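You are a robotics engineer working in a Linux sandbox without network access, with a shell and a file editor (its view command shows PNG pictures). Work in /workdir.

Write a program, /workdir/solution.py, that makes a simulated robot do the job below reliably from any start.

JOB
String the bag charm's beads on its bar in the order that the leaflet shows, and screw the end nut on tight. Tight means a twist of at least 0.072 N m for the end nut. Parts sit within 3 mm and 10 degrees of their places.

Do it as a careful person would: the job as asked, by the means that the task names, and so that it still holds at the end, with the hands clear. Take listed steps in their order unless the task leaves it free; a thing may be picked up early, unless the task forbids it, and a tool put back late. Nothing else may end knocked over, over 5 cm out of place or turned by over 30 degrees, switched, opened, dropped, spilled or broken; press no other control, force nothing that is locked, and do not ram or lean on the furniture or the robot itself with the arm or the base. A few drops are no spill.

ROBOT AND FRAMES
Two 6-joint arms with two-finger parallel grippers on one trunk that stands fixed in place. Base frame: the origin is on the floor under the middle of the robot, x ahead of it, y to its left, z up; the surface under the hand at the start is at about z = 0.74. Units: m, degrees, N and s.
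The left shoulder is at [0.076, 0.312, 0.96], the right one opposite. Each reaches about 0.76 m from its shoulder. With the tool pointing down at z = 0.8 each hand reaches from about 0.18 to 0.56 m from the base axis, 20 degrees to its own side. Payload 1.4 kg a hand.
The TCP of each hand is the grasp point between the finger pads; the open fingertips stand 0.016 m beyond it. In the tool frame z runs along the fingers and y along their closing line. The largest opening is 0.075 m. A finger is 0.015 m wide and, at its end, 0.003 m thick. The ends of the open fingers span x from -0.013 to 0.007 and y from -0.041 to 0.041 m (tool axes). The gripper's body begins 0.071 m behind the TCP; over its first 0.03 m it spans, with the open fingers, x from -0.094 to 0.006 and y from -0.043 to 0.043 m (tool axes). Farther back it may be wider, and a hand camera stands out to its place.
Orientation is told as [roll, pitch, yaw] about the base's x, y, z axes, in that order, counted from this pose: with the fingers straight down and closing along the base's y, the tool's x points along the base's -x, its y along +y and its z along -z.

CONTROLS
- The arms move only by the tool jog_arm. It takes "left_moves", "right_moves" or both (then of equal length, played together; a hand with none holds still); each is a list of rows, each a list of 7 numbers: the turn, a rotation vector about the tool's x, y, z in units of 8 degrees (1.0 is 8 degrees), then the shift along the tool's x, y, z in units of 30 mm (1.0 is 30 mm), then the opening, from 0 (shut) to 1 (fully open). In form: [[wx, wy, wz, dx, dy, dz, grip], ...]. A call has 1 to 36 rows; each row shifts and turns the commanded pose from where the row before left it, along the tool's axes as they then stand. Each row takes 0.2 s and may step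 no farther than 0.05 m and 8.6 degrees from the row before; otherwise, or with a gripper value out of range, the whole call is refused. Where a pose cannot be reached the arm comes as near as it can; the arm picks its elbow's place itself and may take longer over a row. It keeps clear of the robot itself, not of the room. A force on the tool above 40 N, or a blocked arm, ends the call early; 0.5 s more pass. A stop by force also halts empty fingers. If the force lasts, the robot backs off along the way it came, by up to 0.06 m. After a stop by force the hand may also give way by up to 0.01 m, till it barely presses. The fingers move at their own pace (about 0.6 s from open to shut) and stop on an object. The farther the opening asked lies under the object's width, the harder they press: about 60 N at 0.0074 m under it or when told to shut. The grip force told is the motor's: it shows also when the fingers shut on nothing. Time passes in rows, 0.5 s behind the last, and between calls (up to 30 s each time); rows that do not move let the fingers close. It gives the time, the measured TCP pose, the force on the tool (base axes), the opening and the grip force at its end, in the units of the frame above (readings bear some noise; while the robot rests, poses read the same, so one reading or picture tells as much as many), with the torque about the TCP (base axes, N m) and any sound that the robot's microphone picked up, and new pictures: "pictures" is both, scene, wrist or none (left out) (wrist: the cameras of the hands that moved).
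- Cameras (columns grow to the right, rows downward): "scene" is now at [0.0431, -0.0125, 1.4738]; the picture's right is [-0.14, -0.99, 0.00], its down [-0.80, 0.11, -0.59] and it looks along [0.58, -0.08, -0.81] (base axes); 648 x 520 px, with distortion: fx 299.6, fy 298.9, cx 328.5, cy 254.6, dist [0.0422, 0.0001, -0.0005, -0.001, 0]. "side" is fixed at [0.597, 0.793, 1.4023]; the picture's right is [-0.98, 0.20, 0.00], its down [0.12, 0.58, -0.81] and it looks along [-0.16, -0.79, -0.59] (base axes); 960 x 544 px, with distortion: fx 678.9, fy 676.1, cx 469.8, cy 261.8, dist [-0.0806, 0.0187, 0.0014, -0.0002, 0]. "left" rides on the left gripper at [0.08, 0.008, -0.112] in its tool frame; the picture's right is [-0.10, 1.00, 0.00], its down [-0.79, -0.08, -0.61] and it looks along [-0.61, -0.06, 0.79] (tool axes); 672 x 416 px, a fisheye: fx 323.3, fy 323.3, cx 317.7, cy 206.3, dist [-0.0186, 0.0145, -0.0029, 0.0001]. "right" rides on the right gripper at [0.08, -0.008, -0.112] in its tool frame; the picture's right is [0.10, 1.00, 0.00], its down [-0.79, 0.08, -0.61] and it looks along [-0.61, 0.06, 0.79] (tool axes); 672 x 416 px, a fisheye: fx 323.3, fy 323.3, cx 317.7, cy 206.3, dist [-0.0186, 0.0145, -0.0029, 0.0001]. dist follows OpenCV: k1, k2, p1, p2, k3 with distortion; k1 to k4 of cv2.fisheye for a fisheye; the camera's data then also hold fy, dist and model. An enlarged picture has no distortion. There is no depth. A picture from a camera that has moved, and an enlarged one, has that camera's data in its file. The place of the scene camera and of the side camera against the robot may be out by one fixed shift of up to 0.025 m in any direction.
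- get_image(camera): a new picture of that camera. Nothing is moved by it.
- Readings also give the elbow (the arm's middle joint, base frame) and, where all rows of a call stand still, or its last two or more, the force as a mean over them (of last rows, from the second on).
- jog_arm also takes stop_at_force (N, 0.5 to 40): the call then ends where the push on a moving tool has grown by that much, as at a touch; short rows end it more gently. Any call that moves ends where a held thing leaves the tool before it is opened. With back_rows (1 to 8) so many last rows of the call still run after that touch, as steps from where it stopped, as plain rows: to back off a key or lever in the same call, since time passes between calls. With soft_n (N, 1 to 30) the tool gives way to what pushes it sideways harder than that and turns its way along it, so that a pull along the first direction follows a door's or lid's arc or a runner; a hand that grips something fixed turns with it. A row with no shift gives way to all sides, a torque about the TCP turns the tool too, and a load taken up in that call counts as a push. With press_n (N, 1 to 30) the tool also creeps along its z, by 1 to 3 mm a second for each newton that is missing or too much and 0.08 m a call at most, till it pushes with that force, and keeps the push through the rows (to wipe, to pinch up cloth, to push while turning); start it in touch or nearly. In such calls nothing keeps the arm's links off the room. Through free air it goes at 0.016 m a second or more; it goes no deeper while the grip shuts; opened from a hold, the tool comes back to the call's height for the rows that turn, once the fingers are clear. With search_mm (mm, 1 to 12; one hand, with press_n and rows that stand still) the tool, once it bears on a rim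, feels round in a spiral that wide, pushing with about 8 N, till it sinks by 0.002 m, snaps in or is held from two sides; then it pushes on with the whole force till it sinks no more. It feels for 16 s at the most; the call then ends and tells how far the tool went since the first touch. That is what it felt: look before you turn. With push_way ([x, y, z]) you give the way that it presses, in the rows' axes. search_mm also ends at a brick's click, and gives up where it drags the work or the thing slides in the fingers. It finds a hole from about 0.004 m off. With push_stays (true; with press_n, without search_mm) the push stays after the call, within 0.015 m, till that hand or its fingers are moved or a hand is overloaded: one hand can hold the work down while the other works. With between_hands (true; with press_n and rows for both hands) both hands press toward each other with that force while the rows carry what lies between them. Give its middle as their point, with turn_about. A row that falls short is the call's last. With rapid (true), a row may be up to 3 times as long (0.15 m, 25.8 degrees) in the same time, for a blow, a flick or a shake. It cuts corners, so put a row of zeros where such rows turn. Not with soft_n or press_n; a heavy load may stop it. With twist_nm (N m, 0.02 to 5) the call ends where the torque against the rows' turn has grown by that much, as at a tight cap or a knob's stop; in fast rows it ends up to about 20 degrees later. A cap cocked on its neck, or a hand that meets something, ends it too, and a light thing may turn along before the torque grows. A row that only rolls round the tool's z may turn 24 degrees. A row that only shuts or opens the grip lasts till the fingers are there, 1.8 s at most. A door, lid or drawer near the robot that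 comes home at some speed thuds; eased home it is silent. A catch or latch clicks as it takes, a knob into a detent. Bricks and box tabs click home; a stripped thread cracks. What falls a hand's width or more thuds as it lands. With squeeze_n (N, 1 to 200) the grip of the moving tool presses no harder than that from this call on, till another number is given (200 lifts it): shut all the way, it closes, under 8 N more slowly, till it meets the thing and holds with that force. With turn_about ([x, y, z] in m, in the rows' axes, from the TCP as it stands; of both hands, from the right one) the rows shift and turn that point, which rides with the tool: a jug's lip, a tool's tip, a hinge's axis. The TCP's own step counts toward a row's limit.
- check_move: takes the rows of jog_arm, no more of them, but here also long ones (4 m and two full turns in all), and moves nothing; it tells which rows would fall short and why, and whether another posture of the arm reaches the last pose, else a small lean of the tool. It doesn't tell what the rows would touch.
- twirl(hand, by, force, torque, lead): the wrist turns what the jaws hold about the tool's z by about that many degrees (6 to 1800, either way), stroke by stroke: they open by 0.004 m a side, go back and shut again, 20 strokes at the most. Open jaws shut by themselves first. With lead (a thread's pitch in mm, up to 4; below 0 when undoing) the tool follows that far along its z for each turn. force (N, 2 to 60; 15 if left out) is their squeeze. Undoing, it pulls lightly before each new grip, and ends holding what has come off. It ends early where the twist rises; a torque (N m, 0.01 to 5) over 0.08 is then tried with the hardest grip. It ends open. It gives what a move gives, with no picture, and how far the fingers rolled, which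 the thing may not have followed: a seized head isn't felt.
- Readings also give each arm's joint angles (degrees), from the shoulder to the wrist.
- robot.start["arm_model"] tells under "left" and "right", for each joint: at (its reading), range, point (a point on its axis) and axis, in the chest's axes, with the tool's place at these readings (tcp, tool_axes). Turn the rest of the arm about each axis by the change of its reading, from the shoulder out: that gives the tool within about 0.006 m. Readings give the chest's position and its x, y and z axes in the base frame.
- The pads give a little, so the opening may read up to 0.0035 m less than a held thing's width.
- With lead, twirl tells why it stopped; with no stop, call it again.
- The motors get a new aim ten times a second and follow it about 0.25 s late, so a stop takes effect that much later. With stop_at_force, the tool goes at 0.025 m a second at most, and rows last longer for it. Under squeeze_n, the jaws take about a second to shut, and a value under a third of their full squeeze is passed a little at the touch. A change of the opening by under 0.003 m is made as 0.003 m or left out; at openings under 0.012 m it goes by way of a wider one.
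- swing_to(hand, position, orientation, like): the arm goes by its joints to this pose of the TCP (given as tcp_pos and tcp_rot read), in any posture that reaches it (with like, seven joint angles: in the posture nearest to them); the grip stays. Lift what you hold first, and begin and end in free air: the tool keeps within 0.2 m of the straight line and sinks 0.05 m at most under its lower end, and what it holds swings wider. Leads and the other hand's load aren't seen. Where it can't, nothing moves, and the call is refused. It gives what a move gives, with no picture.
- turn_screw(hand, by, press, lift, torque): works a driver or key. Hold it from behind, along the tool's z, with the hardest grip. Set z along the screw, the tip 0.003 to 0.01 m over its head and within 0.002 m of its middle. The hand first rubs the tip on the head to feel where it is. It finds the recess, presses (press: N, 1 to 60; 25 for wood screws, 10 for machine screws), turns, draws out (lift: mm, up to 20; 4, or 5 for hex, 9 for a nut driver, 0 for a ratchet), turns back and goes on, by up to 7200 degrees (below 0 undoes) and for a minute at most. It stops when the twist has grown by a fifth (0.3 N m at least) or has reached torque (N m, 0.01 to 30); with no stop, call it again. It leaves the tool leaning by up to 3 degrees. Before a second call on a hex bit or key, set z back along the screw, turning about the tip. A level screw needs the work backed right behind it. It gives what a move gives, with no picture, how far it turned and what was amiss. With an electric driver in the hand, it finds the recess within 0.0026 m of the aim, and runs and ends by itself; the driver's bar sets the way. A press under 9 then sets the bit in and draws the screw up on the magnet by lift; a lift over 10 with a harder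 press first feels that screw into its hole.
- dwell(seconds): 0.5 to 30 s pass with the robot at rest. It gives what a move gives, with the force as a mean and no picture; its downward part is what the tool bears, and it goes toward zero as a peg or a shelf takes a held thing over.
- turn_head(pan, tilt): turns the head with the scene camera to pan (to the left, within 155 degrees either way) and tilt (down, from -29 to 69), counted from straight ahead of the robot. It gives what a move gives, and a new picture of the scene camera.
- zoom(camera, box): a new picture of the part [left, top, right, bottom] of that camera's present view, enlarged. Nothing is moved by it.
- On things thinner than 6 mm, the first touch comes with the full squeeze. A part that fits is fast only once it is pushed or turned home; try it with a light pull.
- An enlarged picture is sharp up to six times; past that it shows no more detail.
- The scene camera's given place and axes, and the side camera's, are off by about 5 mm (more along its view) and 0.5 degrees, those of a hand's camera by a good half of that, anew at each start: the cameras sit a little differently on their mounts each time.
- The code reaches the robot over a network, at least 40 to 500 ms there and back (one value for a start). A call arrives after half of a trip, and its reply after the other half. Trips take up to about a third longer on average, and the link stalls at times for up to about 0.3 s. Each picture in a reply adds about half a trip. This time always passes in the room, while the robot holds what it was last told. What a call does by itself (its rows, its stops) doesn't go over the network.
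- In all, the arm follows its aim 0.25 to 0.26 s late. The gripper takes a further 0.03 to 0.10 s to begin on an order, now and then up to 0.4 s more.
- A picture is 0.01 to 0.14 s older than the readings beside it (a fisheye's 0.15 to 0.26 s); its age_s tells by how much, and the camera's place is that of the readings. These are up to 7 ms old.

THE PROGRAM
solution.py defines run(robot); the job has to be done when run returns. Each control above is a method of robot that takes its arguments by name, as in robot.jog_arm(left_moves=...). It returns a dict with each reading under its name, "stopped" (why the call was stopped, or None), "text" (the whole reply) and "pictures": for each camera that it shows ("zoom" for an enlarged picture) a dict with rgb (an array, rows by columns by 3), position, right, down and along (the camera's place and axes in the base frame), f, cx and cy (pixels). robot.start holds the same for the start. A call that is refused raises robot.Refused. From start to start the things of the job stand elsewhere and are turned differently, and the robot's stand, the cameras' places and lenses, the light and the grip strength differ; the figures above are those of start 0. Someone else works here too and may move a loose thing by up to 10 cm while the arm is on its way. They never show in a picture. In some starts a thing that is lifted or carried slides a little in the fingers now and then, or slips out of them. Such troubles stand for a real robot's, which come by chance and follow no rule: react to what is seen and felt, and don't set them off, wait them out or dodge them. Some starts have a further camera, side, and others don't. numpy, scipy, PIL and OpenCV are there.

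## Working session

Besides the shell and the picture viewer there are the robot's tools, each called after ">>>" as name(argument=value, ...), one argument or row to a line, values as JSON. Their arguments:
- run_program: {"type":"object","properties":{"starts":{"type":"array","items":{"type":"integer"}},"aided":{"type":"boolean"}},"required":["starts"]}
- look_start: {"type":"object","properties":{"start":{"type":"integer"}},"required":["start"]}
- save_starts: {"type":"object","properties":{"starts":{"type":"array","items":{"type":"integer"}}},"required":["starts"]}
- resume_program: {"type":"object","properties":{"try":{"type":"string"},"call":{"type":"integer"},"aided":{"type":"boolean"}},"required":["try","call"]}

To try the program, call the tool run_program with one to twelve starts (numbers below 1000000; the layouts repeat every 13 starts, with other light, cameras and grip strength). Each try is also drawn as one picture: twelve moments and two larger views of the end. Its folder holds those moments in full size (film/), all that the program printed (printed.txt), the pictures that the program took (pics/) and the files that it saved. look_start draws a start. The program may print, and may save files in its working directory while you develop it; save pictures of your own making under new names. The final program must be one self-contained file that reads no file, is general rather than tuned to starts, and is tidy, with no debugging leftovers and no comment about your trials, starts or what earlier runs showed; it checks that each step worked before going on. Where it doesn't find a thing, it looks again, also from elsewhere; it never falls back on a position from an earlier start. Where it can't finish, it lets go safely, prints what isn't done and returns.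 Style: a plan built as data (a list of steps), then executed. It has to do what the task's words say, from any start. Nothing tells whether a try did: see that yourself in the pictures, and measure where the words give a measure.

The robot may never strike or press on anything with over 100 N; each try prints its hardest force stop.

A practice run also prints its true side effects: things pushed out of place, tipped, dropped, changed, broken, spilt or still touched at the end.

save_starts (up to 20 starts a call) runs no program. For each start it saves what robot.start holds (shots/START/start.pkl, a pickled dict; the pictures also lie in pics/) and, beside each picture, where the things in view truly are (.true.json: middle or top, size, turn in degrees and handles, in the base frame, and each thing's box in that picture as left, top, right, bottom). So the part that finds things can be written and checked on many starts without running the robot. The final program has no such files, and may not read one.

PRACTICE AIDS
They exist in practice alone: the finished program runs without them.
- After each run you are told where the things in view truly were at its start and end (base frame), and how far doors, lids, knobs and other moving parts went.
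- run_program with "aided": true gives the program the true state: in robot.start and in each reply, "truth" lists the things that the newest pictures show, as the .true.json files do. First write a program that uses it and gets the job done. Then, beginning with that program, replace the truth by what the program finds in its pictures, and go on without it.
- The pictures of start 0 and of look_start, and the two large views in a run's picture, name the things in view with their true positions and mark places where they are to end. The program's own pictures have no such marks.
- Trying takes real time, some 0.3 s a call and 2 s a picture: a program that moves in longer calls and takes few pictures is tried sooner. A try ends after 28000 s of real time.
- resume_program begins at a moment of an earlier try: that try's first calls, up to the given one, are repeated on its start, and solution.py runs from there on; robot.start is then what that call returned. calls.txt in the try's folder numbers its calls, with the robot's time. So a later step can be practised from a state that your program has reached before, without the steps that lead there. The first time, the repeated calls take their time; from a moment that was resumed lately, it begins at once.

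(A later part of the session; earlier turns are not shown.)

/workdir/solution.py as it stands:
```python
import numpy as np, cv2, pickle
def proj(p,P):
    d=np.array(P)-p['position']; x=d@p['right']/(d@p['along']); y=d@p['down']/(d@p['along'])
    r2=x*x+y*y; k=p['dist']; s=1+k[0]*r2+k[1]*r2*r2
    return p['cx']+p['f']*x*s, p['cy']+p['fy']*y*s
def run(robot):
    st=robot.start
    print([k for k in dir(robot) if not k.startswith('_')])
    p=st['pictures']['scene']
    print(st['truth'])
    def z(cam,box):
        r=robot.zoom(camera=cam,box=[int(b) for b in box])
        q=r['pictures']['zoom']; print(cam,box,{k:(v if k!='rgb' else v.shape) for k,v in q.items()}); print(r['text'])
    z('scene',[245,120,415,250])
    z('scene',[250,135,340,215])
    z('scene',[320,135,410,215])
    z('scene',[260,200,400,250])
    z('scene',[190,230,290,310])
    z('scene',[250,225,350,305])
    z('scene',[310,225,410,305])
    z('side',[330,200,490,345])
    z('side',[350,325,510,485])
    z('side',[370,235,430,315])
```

View /tmp/m1.png

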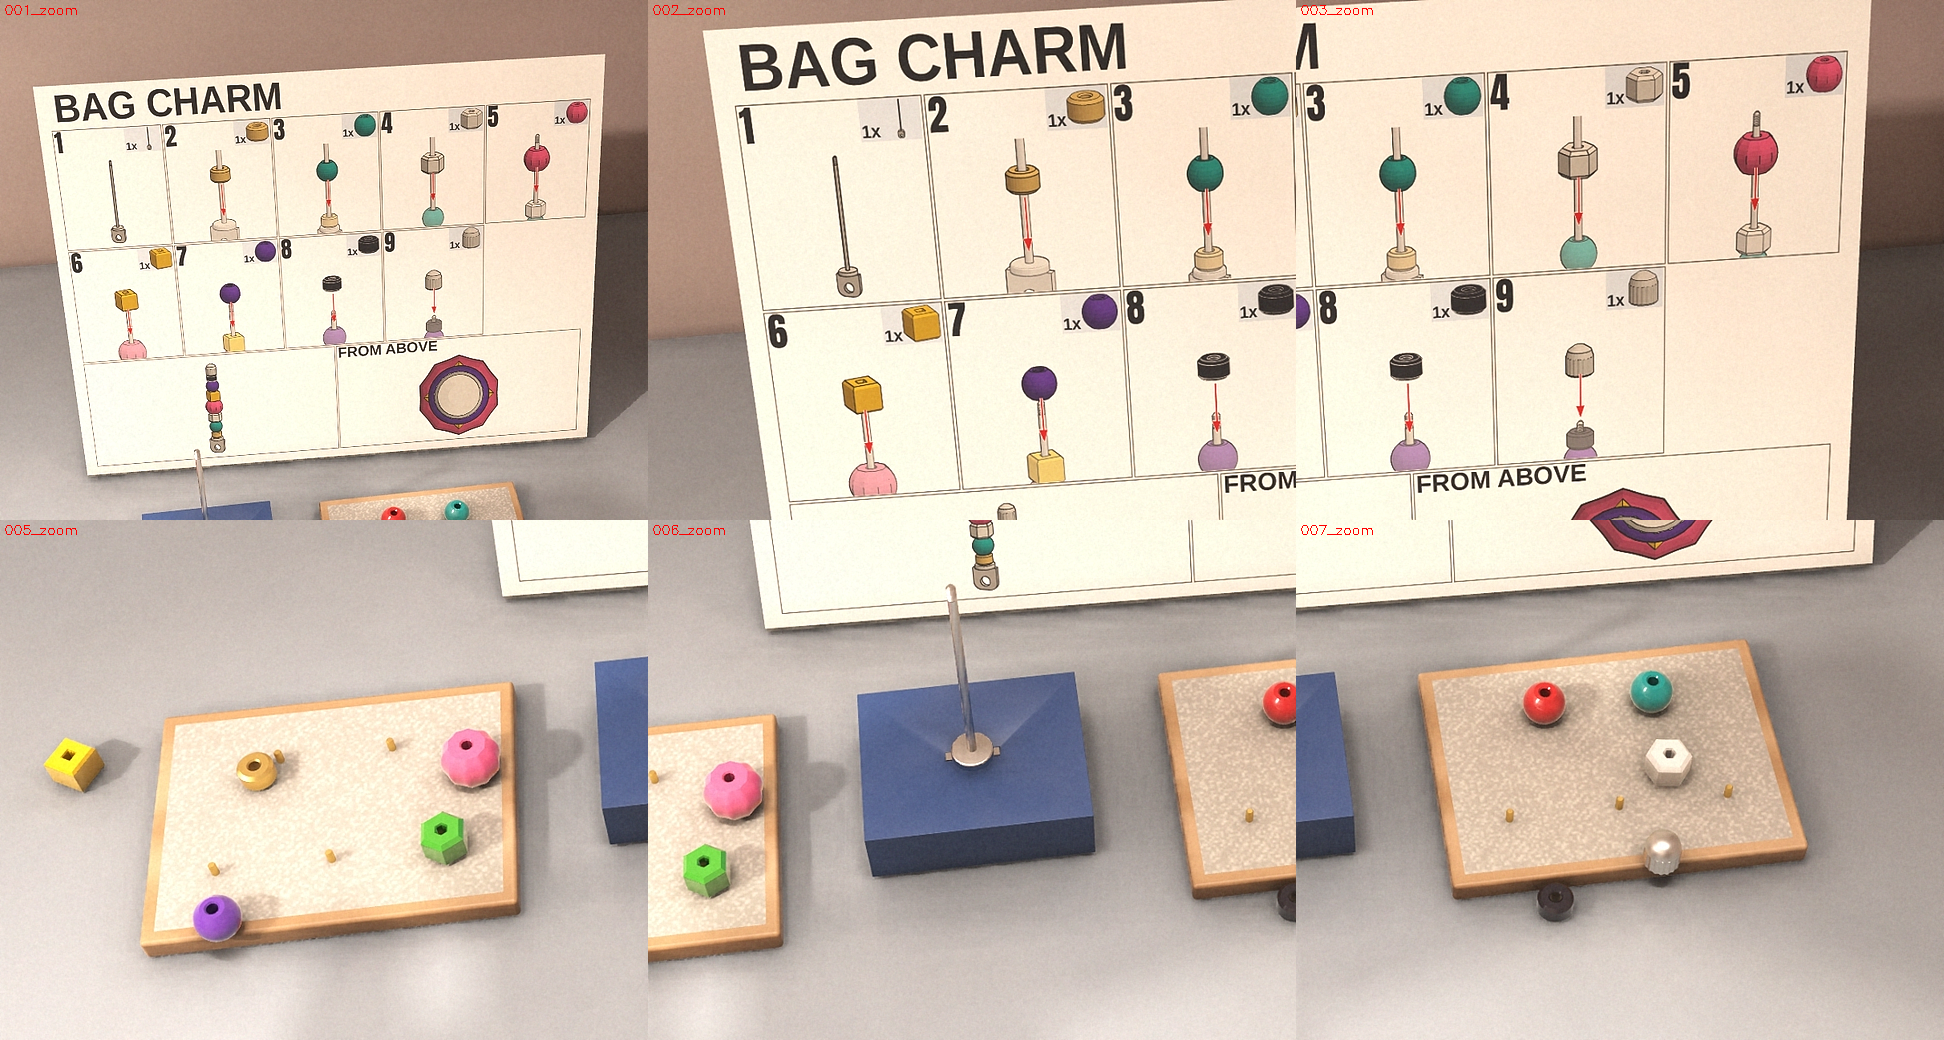

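View /tmp/m2.png

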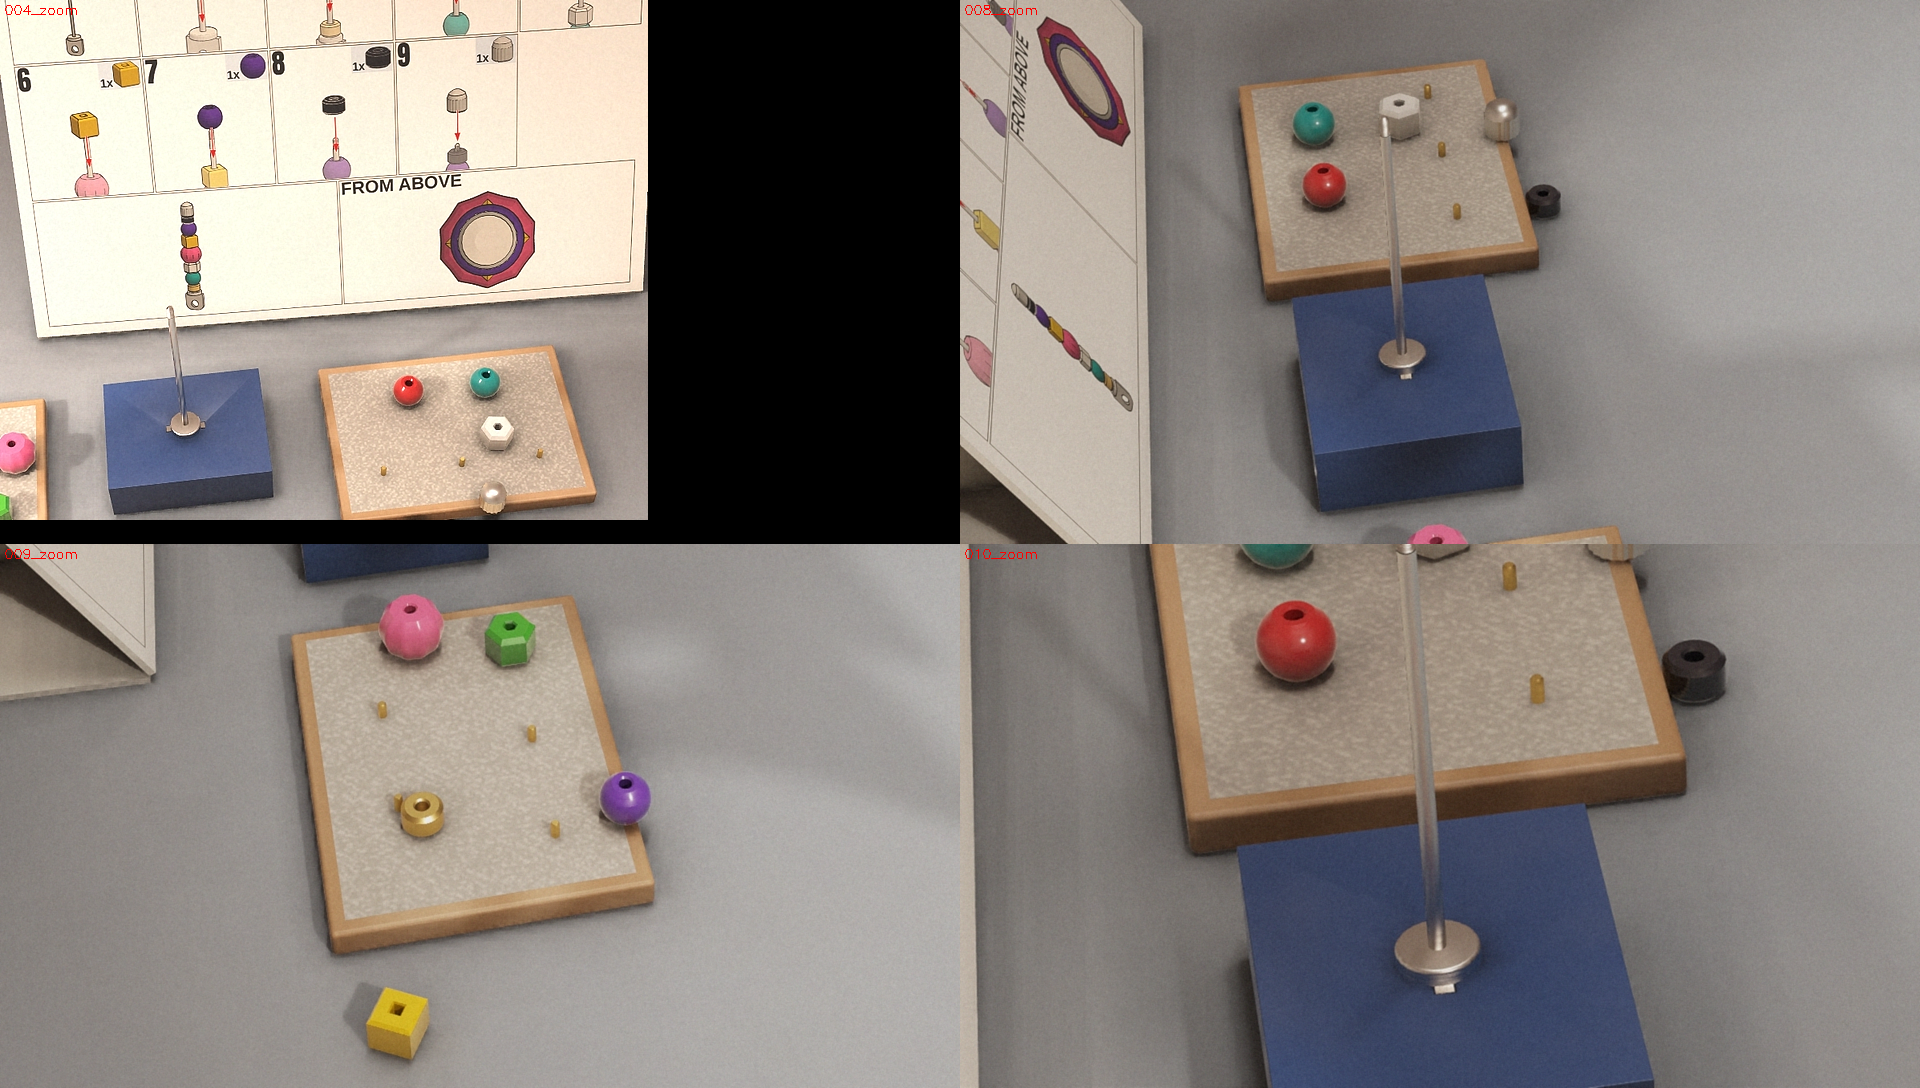

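View /workdir/runs/002_start0/film.png

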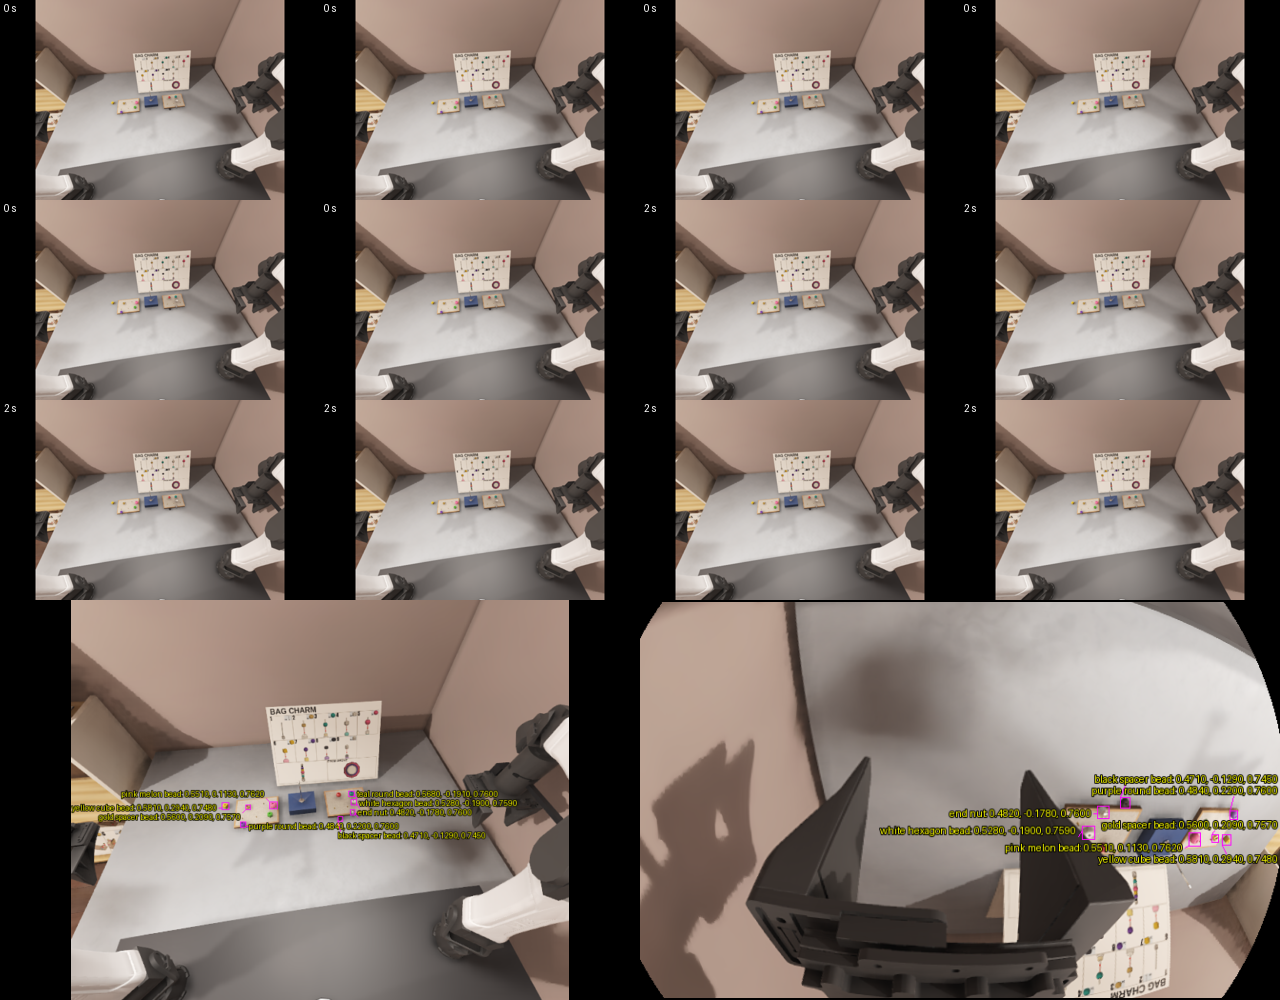

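```bash
cd /workdir; mkdir -p dev; cat > dev/kin.py <<'E'
import numpy as np, cv2, pickle, time
from scipy.spatial.transform import Rotation as Rot
DOWN = np.diag([-1.0, 1.0, -1.0])
JOINTS = [0, 1, 3, 4, 5, 6]
def rotv(v): return cv2.Rodrigues(np.asarray(v, float).reshape(3, 1))[0]
def logr(R): return Rot.from_matrix(R).as_rotvec()
def unit(v): return np.asarray(v, float) / np.linalg.norm(v)
def from_rpy(rpy): return Rot.from_euler('xyz', rpy, degrees=True).as_matrix() @ DOWN
def to_rpy(R): return Rot.from_matrix(R @ DOWN).as_euler('xyz', degrees=True)
def lean(yaw, tilt, roll=0):
    return Rot.from_euler('ZYX', [yaw, -tilt, roll], degrees=True).as_matrix() @ DOWN
class Chain:
    def __init__(s, start, side):
        m = start['arm_model'][side]
        o = np.array(start['chest position']); A = np.array(start['chest axes']).T
        s.at = np.array(m['at'])[JOINTS]
        s.lo, s.hi = np.array(m['range'])[JOINTS].T
        s.pt = np.array(m['point'])[JOINTS] @ A.T + o
        s.ax = np.array([unit(a) for a in np.array(m['axis'])[JOINTS] @ A.T])
        s.p0 = A @ m['tcp'] + o
        s.R0 = Rot.from_matrix(A @ np.array(m['tool_axes']).T).as_matrix()
    def fk(s, q, jac=False):
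        R = np.eye(3); t = np.zeros(3); axes = []; pts = []
        for a, c, d in zip(s.ax, s.pt, np.radians(np.asarray(q) - s.at)):
            axes.append(R @ a); pts.append(R @ c + t)
            Q = rotv(a * d); t = t + R @ (c - Q @ c); R = R @ Q
        p = R @ s.p0 + t
        if not jac: return p, R @ s.R0
        axes = np.array(axes)
        return p, R @ s.R0, np.vstack([np.cross(axes, p - np.array(pts)).T, axes.T]), np.array(pts)
    def ik(s, p, R, q=None):
        q = np.array(s.at if q is None else q, float)
        w = np.array([1, 1, 1, .2, .2, .2])
        for i in range(60):
            pp, RR, J, _ = s.fk(q, True)
            e = np.r_[p - pp, logr(R @ RR.T)] * w
            if np.linalg.norm(e) < 2e-6: return q
            J = J * w[:, None]
            d = np.degrees(np.linalg.solve(J.T @ J + 1e-6 * np.eye(6), J.T @ e))
            q = np.clip(q + d * min(1, 15 / np.abs(d).max()), s.lo, s.hi)
        return None
E
cat > /tmp/c.py <<'E'
import sys; sys.path.insert(0,'/workdir/dev')
from kin import *
np.set_printoptions(precision=1,suppress=True,linewidth=150)
d=pickle.load(open('/workdir/shots/0/start.pkl','rb'))
c=Chain(d,'left')
for y in [0.155,0.105,0.055,0.005,-0.045]:
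    print('y',y)
    for t in [0,10,20,30,35,40,50,60,75,90,105]:
        ok=[]
        for yaw in range(-180,180,5):
            q=c.ik(np.array([0.55,y,0.895]),lean(yaw,t),[np.degrees(np.arctan2(0.3-y,0.49)),40,130,60-t/2,90,0])
            if q is not None and q[2]<170: ok.append(yaw)
        az=np.degrees(np.arctan2(y-0.3,0.49))
        print(t,(min(ok),max(ok),len(ok)) if ok else None, c.ik(np.array([0.55,y,0.895]),lean(az,t),[-az,40,130,60-t/2,90,0]))
E
python3 /tmp/c.py
```

```text
y 0.155
0 (-135, 105, 6) None
10 None None
20 (-90, 60, 31) [16.5 48.5 55.  56.5 90.   0. ]
30 (-95, 60, 32) [16.5 37.4 76.4 36.1 90.   0. ]
35 (-95, 65, 33) [16.5 33.3 85.  26.7 90.   0. ]
40 (-95, 65, 33) [16.5 29.8 92.8 17.4 90.   0. ]
50 (-95, 60, 32) [ 16.5  24.9 106.3  -1.2  90.    0. ]
60 (-95, 60, 32) [ 16.5  22.7 117.5 -20.3  90.    0. ]
75 (-90, 60, 31) [ 16.5  25.6 130.  -50.5  90.    0. ]
90 (-85, 50, 28) [ 16.5  36.2 135.5 -81.7  90.    0. ]
105 None None
y 0.105
0 None None
10 None None
20 (-75, 30, 22) [21.7 54.6 43.9 61.5 90.   0. ]
30 (-90, 50, 29) [21.7 41.5 69.6 38.9 90.   0. ]
35 (-95, 50, 30) [21.7 37.  79.  29.  90.   0. ]
40 (-95, 50, 30) [21.7 33.3 87.3 19.4 90.   0. ]
50 (-95, 55, 31) [ 21.7  28.1 101.4   0.5  90.    0. ]
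60 (-95, 55, 31) [ 21.7  25.7 113.  -18.7  90.    0. ]
75 (-95, 50, 30) [ 21.7  28.1 125.7 -48.7  90.    0. ]
90 (-90, 45, 28) [ 21.7  37.8 131.3 -79.2  90.    0. ]
105 None None
y 0.055
0 None None
10 None None
20 None None
30 (-80, 30, 23) [26.6 47.2 59.7 43.1 90.   0. ]
35 (-90, 35, 26) [26.6 42.  70.6 32.4 90.   0. ]
40 (-90, 40, 27) [26.6 37.9 79.8 22.3 90.   0. ]
50 (-95, 45, 29) [26.6 32.1 95.   2.8 90.   0. ]
60 (-100, 45, 30) [ 26.6  29.4 107.2 -16.5  90.    0. ]
75 (-100, 45, 30) [ 26.6  31.2 120.1 -46.3  90.    0. ]
90 (-95, 40, 28) [ 26.6  40.  126.  -75.9  90.    0. ]
105 None None
y 0.005
0 None None
10 None None
20 None None
30 (-65, 5, 15) [31.1 55.7 44.3 50.  90.   0. ]
35 (-80, 15, 20) [31.1 48.7 58.9 37.4 90.   0. ]
40 (-85, 25, 23) [31.1 43.7 69.9 26.4 90.   0. ]
50 (-95, 30, 26) [31.1 37.1 86.9  6.  90.   0. ]
60 (-95, 35, 27) [ 31.1  33.8  99.8 -13.7  90.    0. ]
75 (-100, 40, 29) [ 31.1  34.9 113.3 -43.2  90.    0. ]
90 (-100, 40, 29) [ 31.1  42.7 119.4 -72.1  90.    0. ]
105 None None
y -0.045
0 None None
10 None None
20 None None
30 None None
35 (-60, -10, 11) [35.2 58.9 40.2 46.  90.   0. ]
40 (-75, 5, 17) [35.2 51.5 56.  32.5 90.   0. ]
50 (-90, 20, 23) [35.2 43.2 76.5 10.4 90.   0. ]
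60 (-95, 25, 25) [35.2 39.1 90.8 -9.9 90.   0. ]
75 (-100, 30, 27) [ 35.2  39.3 105.2 -39.5  90.    0. ]
90 (-105, 35, 29) [ 35.2  46.1 111.6 -67.7  90.    0. ]
105 None None
```

```bash
cd /workdir; cat > dev/exp1.py <<'E'
np.set_printoptions(precision=2,suppress=True,linewidth=170)
LOG=[]
class Arm:
    def __init__(s, robot, side):
        s.robot=robot; s.side=side; s.chain=Chain(robot.start,side); s.take(robot.start)
        s.pc=s.p.copy(); s.Rc=s.R.copy(); s.grip=1.0
    def take(s,r):
        s.r=r; s.p=np.array(r[s.side+'_tcp_pos']); s.R=from_rpy(r[s.side+'_tcp_rot']); s.q=np.array(r[s.side+'_joint angles'])[JOINTS]
        s.F=np.array(r[s.side+'_contact_force']); s.T=np.array(r[s.side+'_ft_torque']); s.w=r[s.side+'_width']
    def rows(s,p,R,grip=None,step=0.03,ang=8,n=None):
        if grip is not None: s.grip=grip
        w=logr(R@s.Rc.T); d=p-s.pc
        n=n or int(max(1,np.ceil(np.linalg.norm(d)/step),np.ceil(np.degrees(np.linalg.norm(w))/ang)))
        out=[]
        for i in range(n):
            out.append([*(np.degrees(s.Rc.T@w/n)/8),*(s.Rc.T@d/n/0.03),s.grip])
            s.Rc=rotv(w/n)@s.Rc
        s.pc=np.array(p,float); s.Rc=R.copy()
        return [[float(x) for x in r] for r in out]
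    def play(s,rows,tag='',**kw):
        r=s.robot.jog_arm(**{s.side+'_moves':rows},**kw); s.take(r)
        qc=s.chain.ik(s.pc,s.Rc,s.q)
        LOG.append(dict(tag=tag,pc=s.pc.copy(),Rc=s.Rc.copy(),qc=qc,p=s.p,R=s.R,q=s.q,F=s.F,T=s.T,t=r['t']))
        print(tag,r['t'],'dp',(s.p-s.pc)*1e3,'dr',np.degrees(logr(s.R@s.Rc.T)),'dq',None if qc is None else s.q-qc,'F',s.F,r['stopped'] or '')
        return r
    def go(s,p,R,tag='',grip=None,**kw): return s.play(s.rows(np.array(p),R,grip),tag,**kw)
def run(robot):
    L=Arm(robot,'left')
    r=L.go(L.pc,L.Rc,'still'); print(r['text'])
    L.go(L.pc,L.Rc,'still')
    R=lean(-30,40); p=np.array([0.46,0.06,0.90])
    r=L.go(p,R,'there',pictures='both'); print(r['text']); print(L.q)
    for i in range(3): L.go(p,R,'still')
    r=robot.dwell(seconds=5); L.take(r); print(r['text'])
    L.go(p,R,'still')
    for ax in range(3):
        for k in [1,2,3,4,5,6,7,8,7,6,5,4,3,2,1,0,-1,-2,-3,-4,-3,-2,-1,0]:
            L.go(p+np.eye(3)[ax]*k*0.001,R,f'ax{ax} {k}')
    L.go(p,R,'shut',grip=0.0,pictures='wrist')
    L.go(p,R,'g',grip=0.25,pictures='wrist')
    r=robot.zoom(camera='left',box=[240,120,400,220]); print(r['text'],{k:v for k,v in r['pictures']['zoom'].items() if k!='rgb'})
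    r=robot.zoom(camera='left',box=[20,20,180,120]); print(r['text'],{k:v for k,v in r['pictures']['zoom'].items() if k!='rgb'})
    print(robot.check_move(left_moves=[[0,0,0,0,0,20,1]])['text'])
    pickle.dump(LOG,open('log.pkl','wb'))
E
cat dev/kin.py dev/exp1.py > solution.py
```

```text
(no output)
```

>>> run_program(
  starts=[0],
  aided=true,
)

```text
start 0: the program ran to its end; ended at 80 s after 85 calls; force stops 0; side effects: none; picture: runs/004_start0/film.png
truly, at the start (base frame, m): gold spacer bead middle [0.56, 0.209, 0.757], turned -131.0 degrees; teal round bead middle [0.568, -0.191, 0.76], turned 21.0 degrees; white hexagon bead middle [0.528, -0.19, 0.759], turned -69.0 degrees; pink melon bead middle [0.551, 0.113, 0.762], turned 86.0 degrees; yellow cube bead middle [0.581, 0.294, 0.748], turned 105.0 degrees; purple round bead middle [0.484, 0.22, 0.76], turned 172.0 degrees; black spacer bead middle [0.471, -0.129, 0.745], turned -89.0 degrees; end nut middle [0.482, -0.178, 0.76], turned -145.0 degrees
truly, at the end (base frame, m): gold spacer bead middle [0.56, 0.209, 0.757], turned -131.0 degrees; teal round bead middle [0.568, -0.191, 0.76], turned 21.0 degrees; white hexagon bead middle [0.528, -0.19, 0.759], turned -69.0 degrees; pink melon bead middle [0.551, 0.113, 0.762], turned 86.0 degrees; yellow cube bead middle [0.581, 0.294, 0.748], turned 105.0 degrees; purple round bead middle [0.484, 0.22, 0.76], turned 172.0 degrees; black spacer bead middle [0.471, -0.129, 0.745], turned -89.0 degrees; end nut middle [0.482, -0.178, 0.76], turned -145.0 degrees; charm bar middle [0.55, 0.005, 0.819], turned -90.0 degrees; green hexagon bead middle [0.512, 0.125, 0.759], turned -90.0 degrees; beading block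 middle [0.55, 0.005, 0.756], turned -90.0 degrees; bead board middle [0.54, 0.175, 0.749], turned -90.0 degrees; red round bead middle [0.568, -0.14, 0.76], turned -90.0 degrees; bead board middle [0.54, -0.165, 0.749], turned -90.0 degrees; bag charm leaflet middle [0.746, -0.113, 0.873], turned -92.0 degrees
0.4] 
ax2 5 65.2 dp [-0.8 -1.2 -1.1] dr [ 0.28  0.18 -0.07] dq [ 0.25  0.33 -0.23  0.19  0.26  0.12] F [ 0.4 -1.   2.7] 
ax2 4 66.1 dp [ 0.  -0.7  0.3] dr [0.23 0.1  0.03] dq [ 0.15  0.25 -0.36  0.4   0.26  0.02] F [ 1.  -0.7  0.8] 
ax2 3 66.9 dp [ 0.5 -0.9  0.9] dr [ 0.08 -0.16  0.03] dq [ 0.15  0.17 -0.3   0.12  0.26  0.02] F [ 1.6 -0.4  0.9] 
ax2 2 67.8 dp [ 0.8 -1.2  1.9] dr [ 0.03 -0.25  0.03] dq [ 0.15  0.09 -0.43  0.13  0.26  0.02] F [ 0.2 -0.5  1.4] 
ax2 1 68.6 dp [ 1.3 -1.1  2.7] dr [-0.02 -0.34  0.03] dq [ 0.15  0.01 -0.56  0.24  0.16  0.02] F [-0.1 -0.2  0.7] 
ax2 0 69.5 dp [ 0.7 -0.8  1.2] dr [ 0.08 -0.16  0.03] dq [ 0.05  0.13 -0.29  0.16  0.16  0.02] F [ 0.7 -0.1  1. ] 
ax2 -1 70.3 dp [ 0.8 -0.4  1.2] dr [ 0.03 -0.25  0.13] dq [ 0.05  0.05 -0.22 -0.03  0.16  0.02] F [-0.8 -0.1  1.7] 
ax2 -2 71.2 dp [ 0.8 -0.4  1.8] dr [ 0.03 -0.25  0.13] dq [ 0.05 -0.03 -0.25  0.08  0.16  0.02] F [ 0.  -0.6  0.9] 
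ax2 -3 72.0 dp [-0.1 -0.1  1.6] dr [ 0.03 -0.25  0.03] dq [ 0.05 -0.12  0.02 -0.    0.26  0.02] F [ 3.1 -2.1  0.3] 
ax2 -4 72.9 dp [ 0.9 -0.4  1.9] dr [ 0.03 -0.25  0.13] dq [ 0.05 -0.1  -0.21  0.01  0.16  0.02] F [-1.8  0.4  1.7] 
ax2 -3 73.7 dp [ 0.9 -0.5  0.9] dr [-0.02 -0.34  0.13] dq [ 0.05 -0.02 -0.08 -0.2   0.16  0.02] F [-1.2  0.7 -0.3] 
ax2 -2 74.6 dp [ 0.8 -0.4 -0.1] dr [ 0.03 -0.25  0.13] dq [ 0.05  0.07  0.05 -0.42  0.16  0.02] F [-0.4  0.2  0.3] 
ax2 -1 75.4 dp [ 0.5 -0.6 -1. ] dr [ 0.08 -0.16  0.03] dq [ 0.05  0.15  0.18 -0.43  0.16  0.02] F [-0.7  0.8 -0.1] 
ax2 0 76.3 dp [ 0.4  0.1 -1.9] dr [ 0.13 -0.08  0.13] dq [ 0.05  0.23  0.21 -0.44  0.16  0.02] F [-2.8  1.1 -1.3] 
shut 77.6 dp [-0.7 -1.4 -1.8] dr [ 0.18  0.01 -0.17] dq [ 0.25  0.23  0.11 -0.24  0.16  0.02] F [-2.8  2.9 -0.8] 
g 78.8 dp [-0.1  0.4 -1.8] dr [ 0.3   0.06 -0.01] dq [ 0.05  0.23  0.01 -0.14  0.16 -0.08] F [-0.9  0.2 -0.3] 
4.00 times; it has an f, cx and cy of its own {'position': array([0.35, 0.13, 0.93]), 'right': array([0.56, 0.83, 0.07]), 'down': array([ 0.14, -0.18,  0.97]), 'along': array([ 0.82, -0.54, -0.22]), 'f': 1293.3, 'cx': 325.8, 'cy': 489.3, 'age_s': 0.259}
1.78 times; it has an f, cx and cy of its own {'position': array([0.35, 0.13, 0.93]), 'right': array([0.56, 0.83, 0.07]), 'down': array([ 0.14, -0.18,  0.97]), 'along': array([ 0.82, -0.54, -0.22]), 'f': 574.6, 'cx': 940.6, 'cy': 714.3, 'age_s': 0.245}
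left hand would fall short: row 1 (row 1: the arm is stretched; short by 0.314 m and 0.0 degrees; no clear posture reaches the last pose from here)
```

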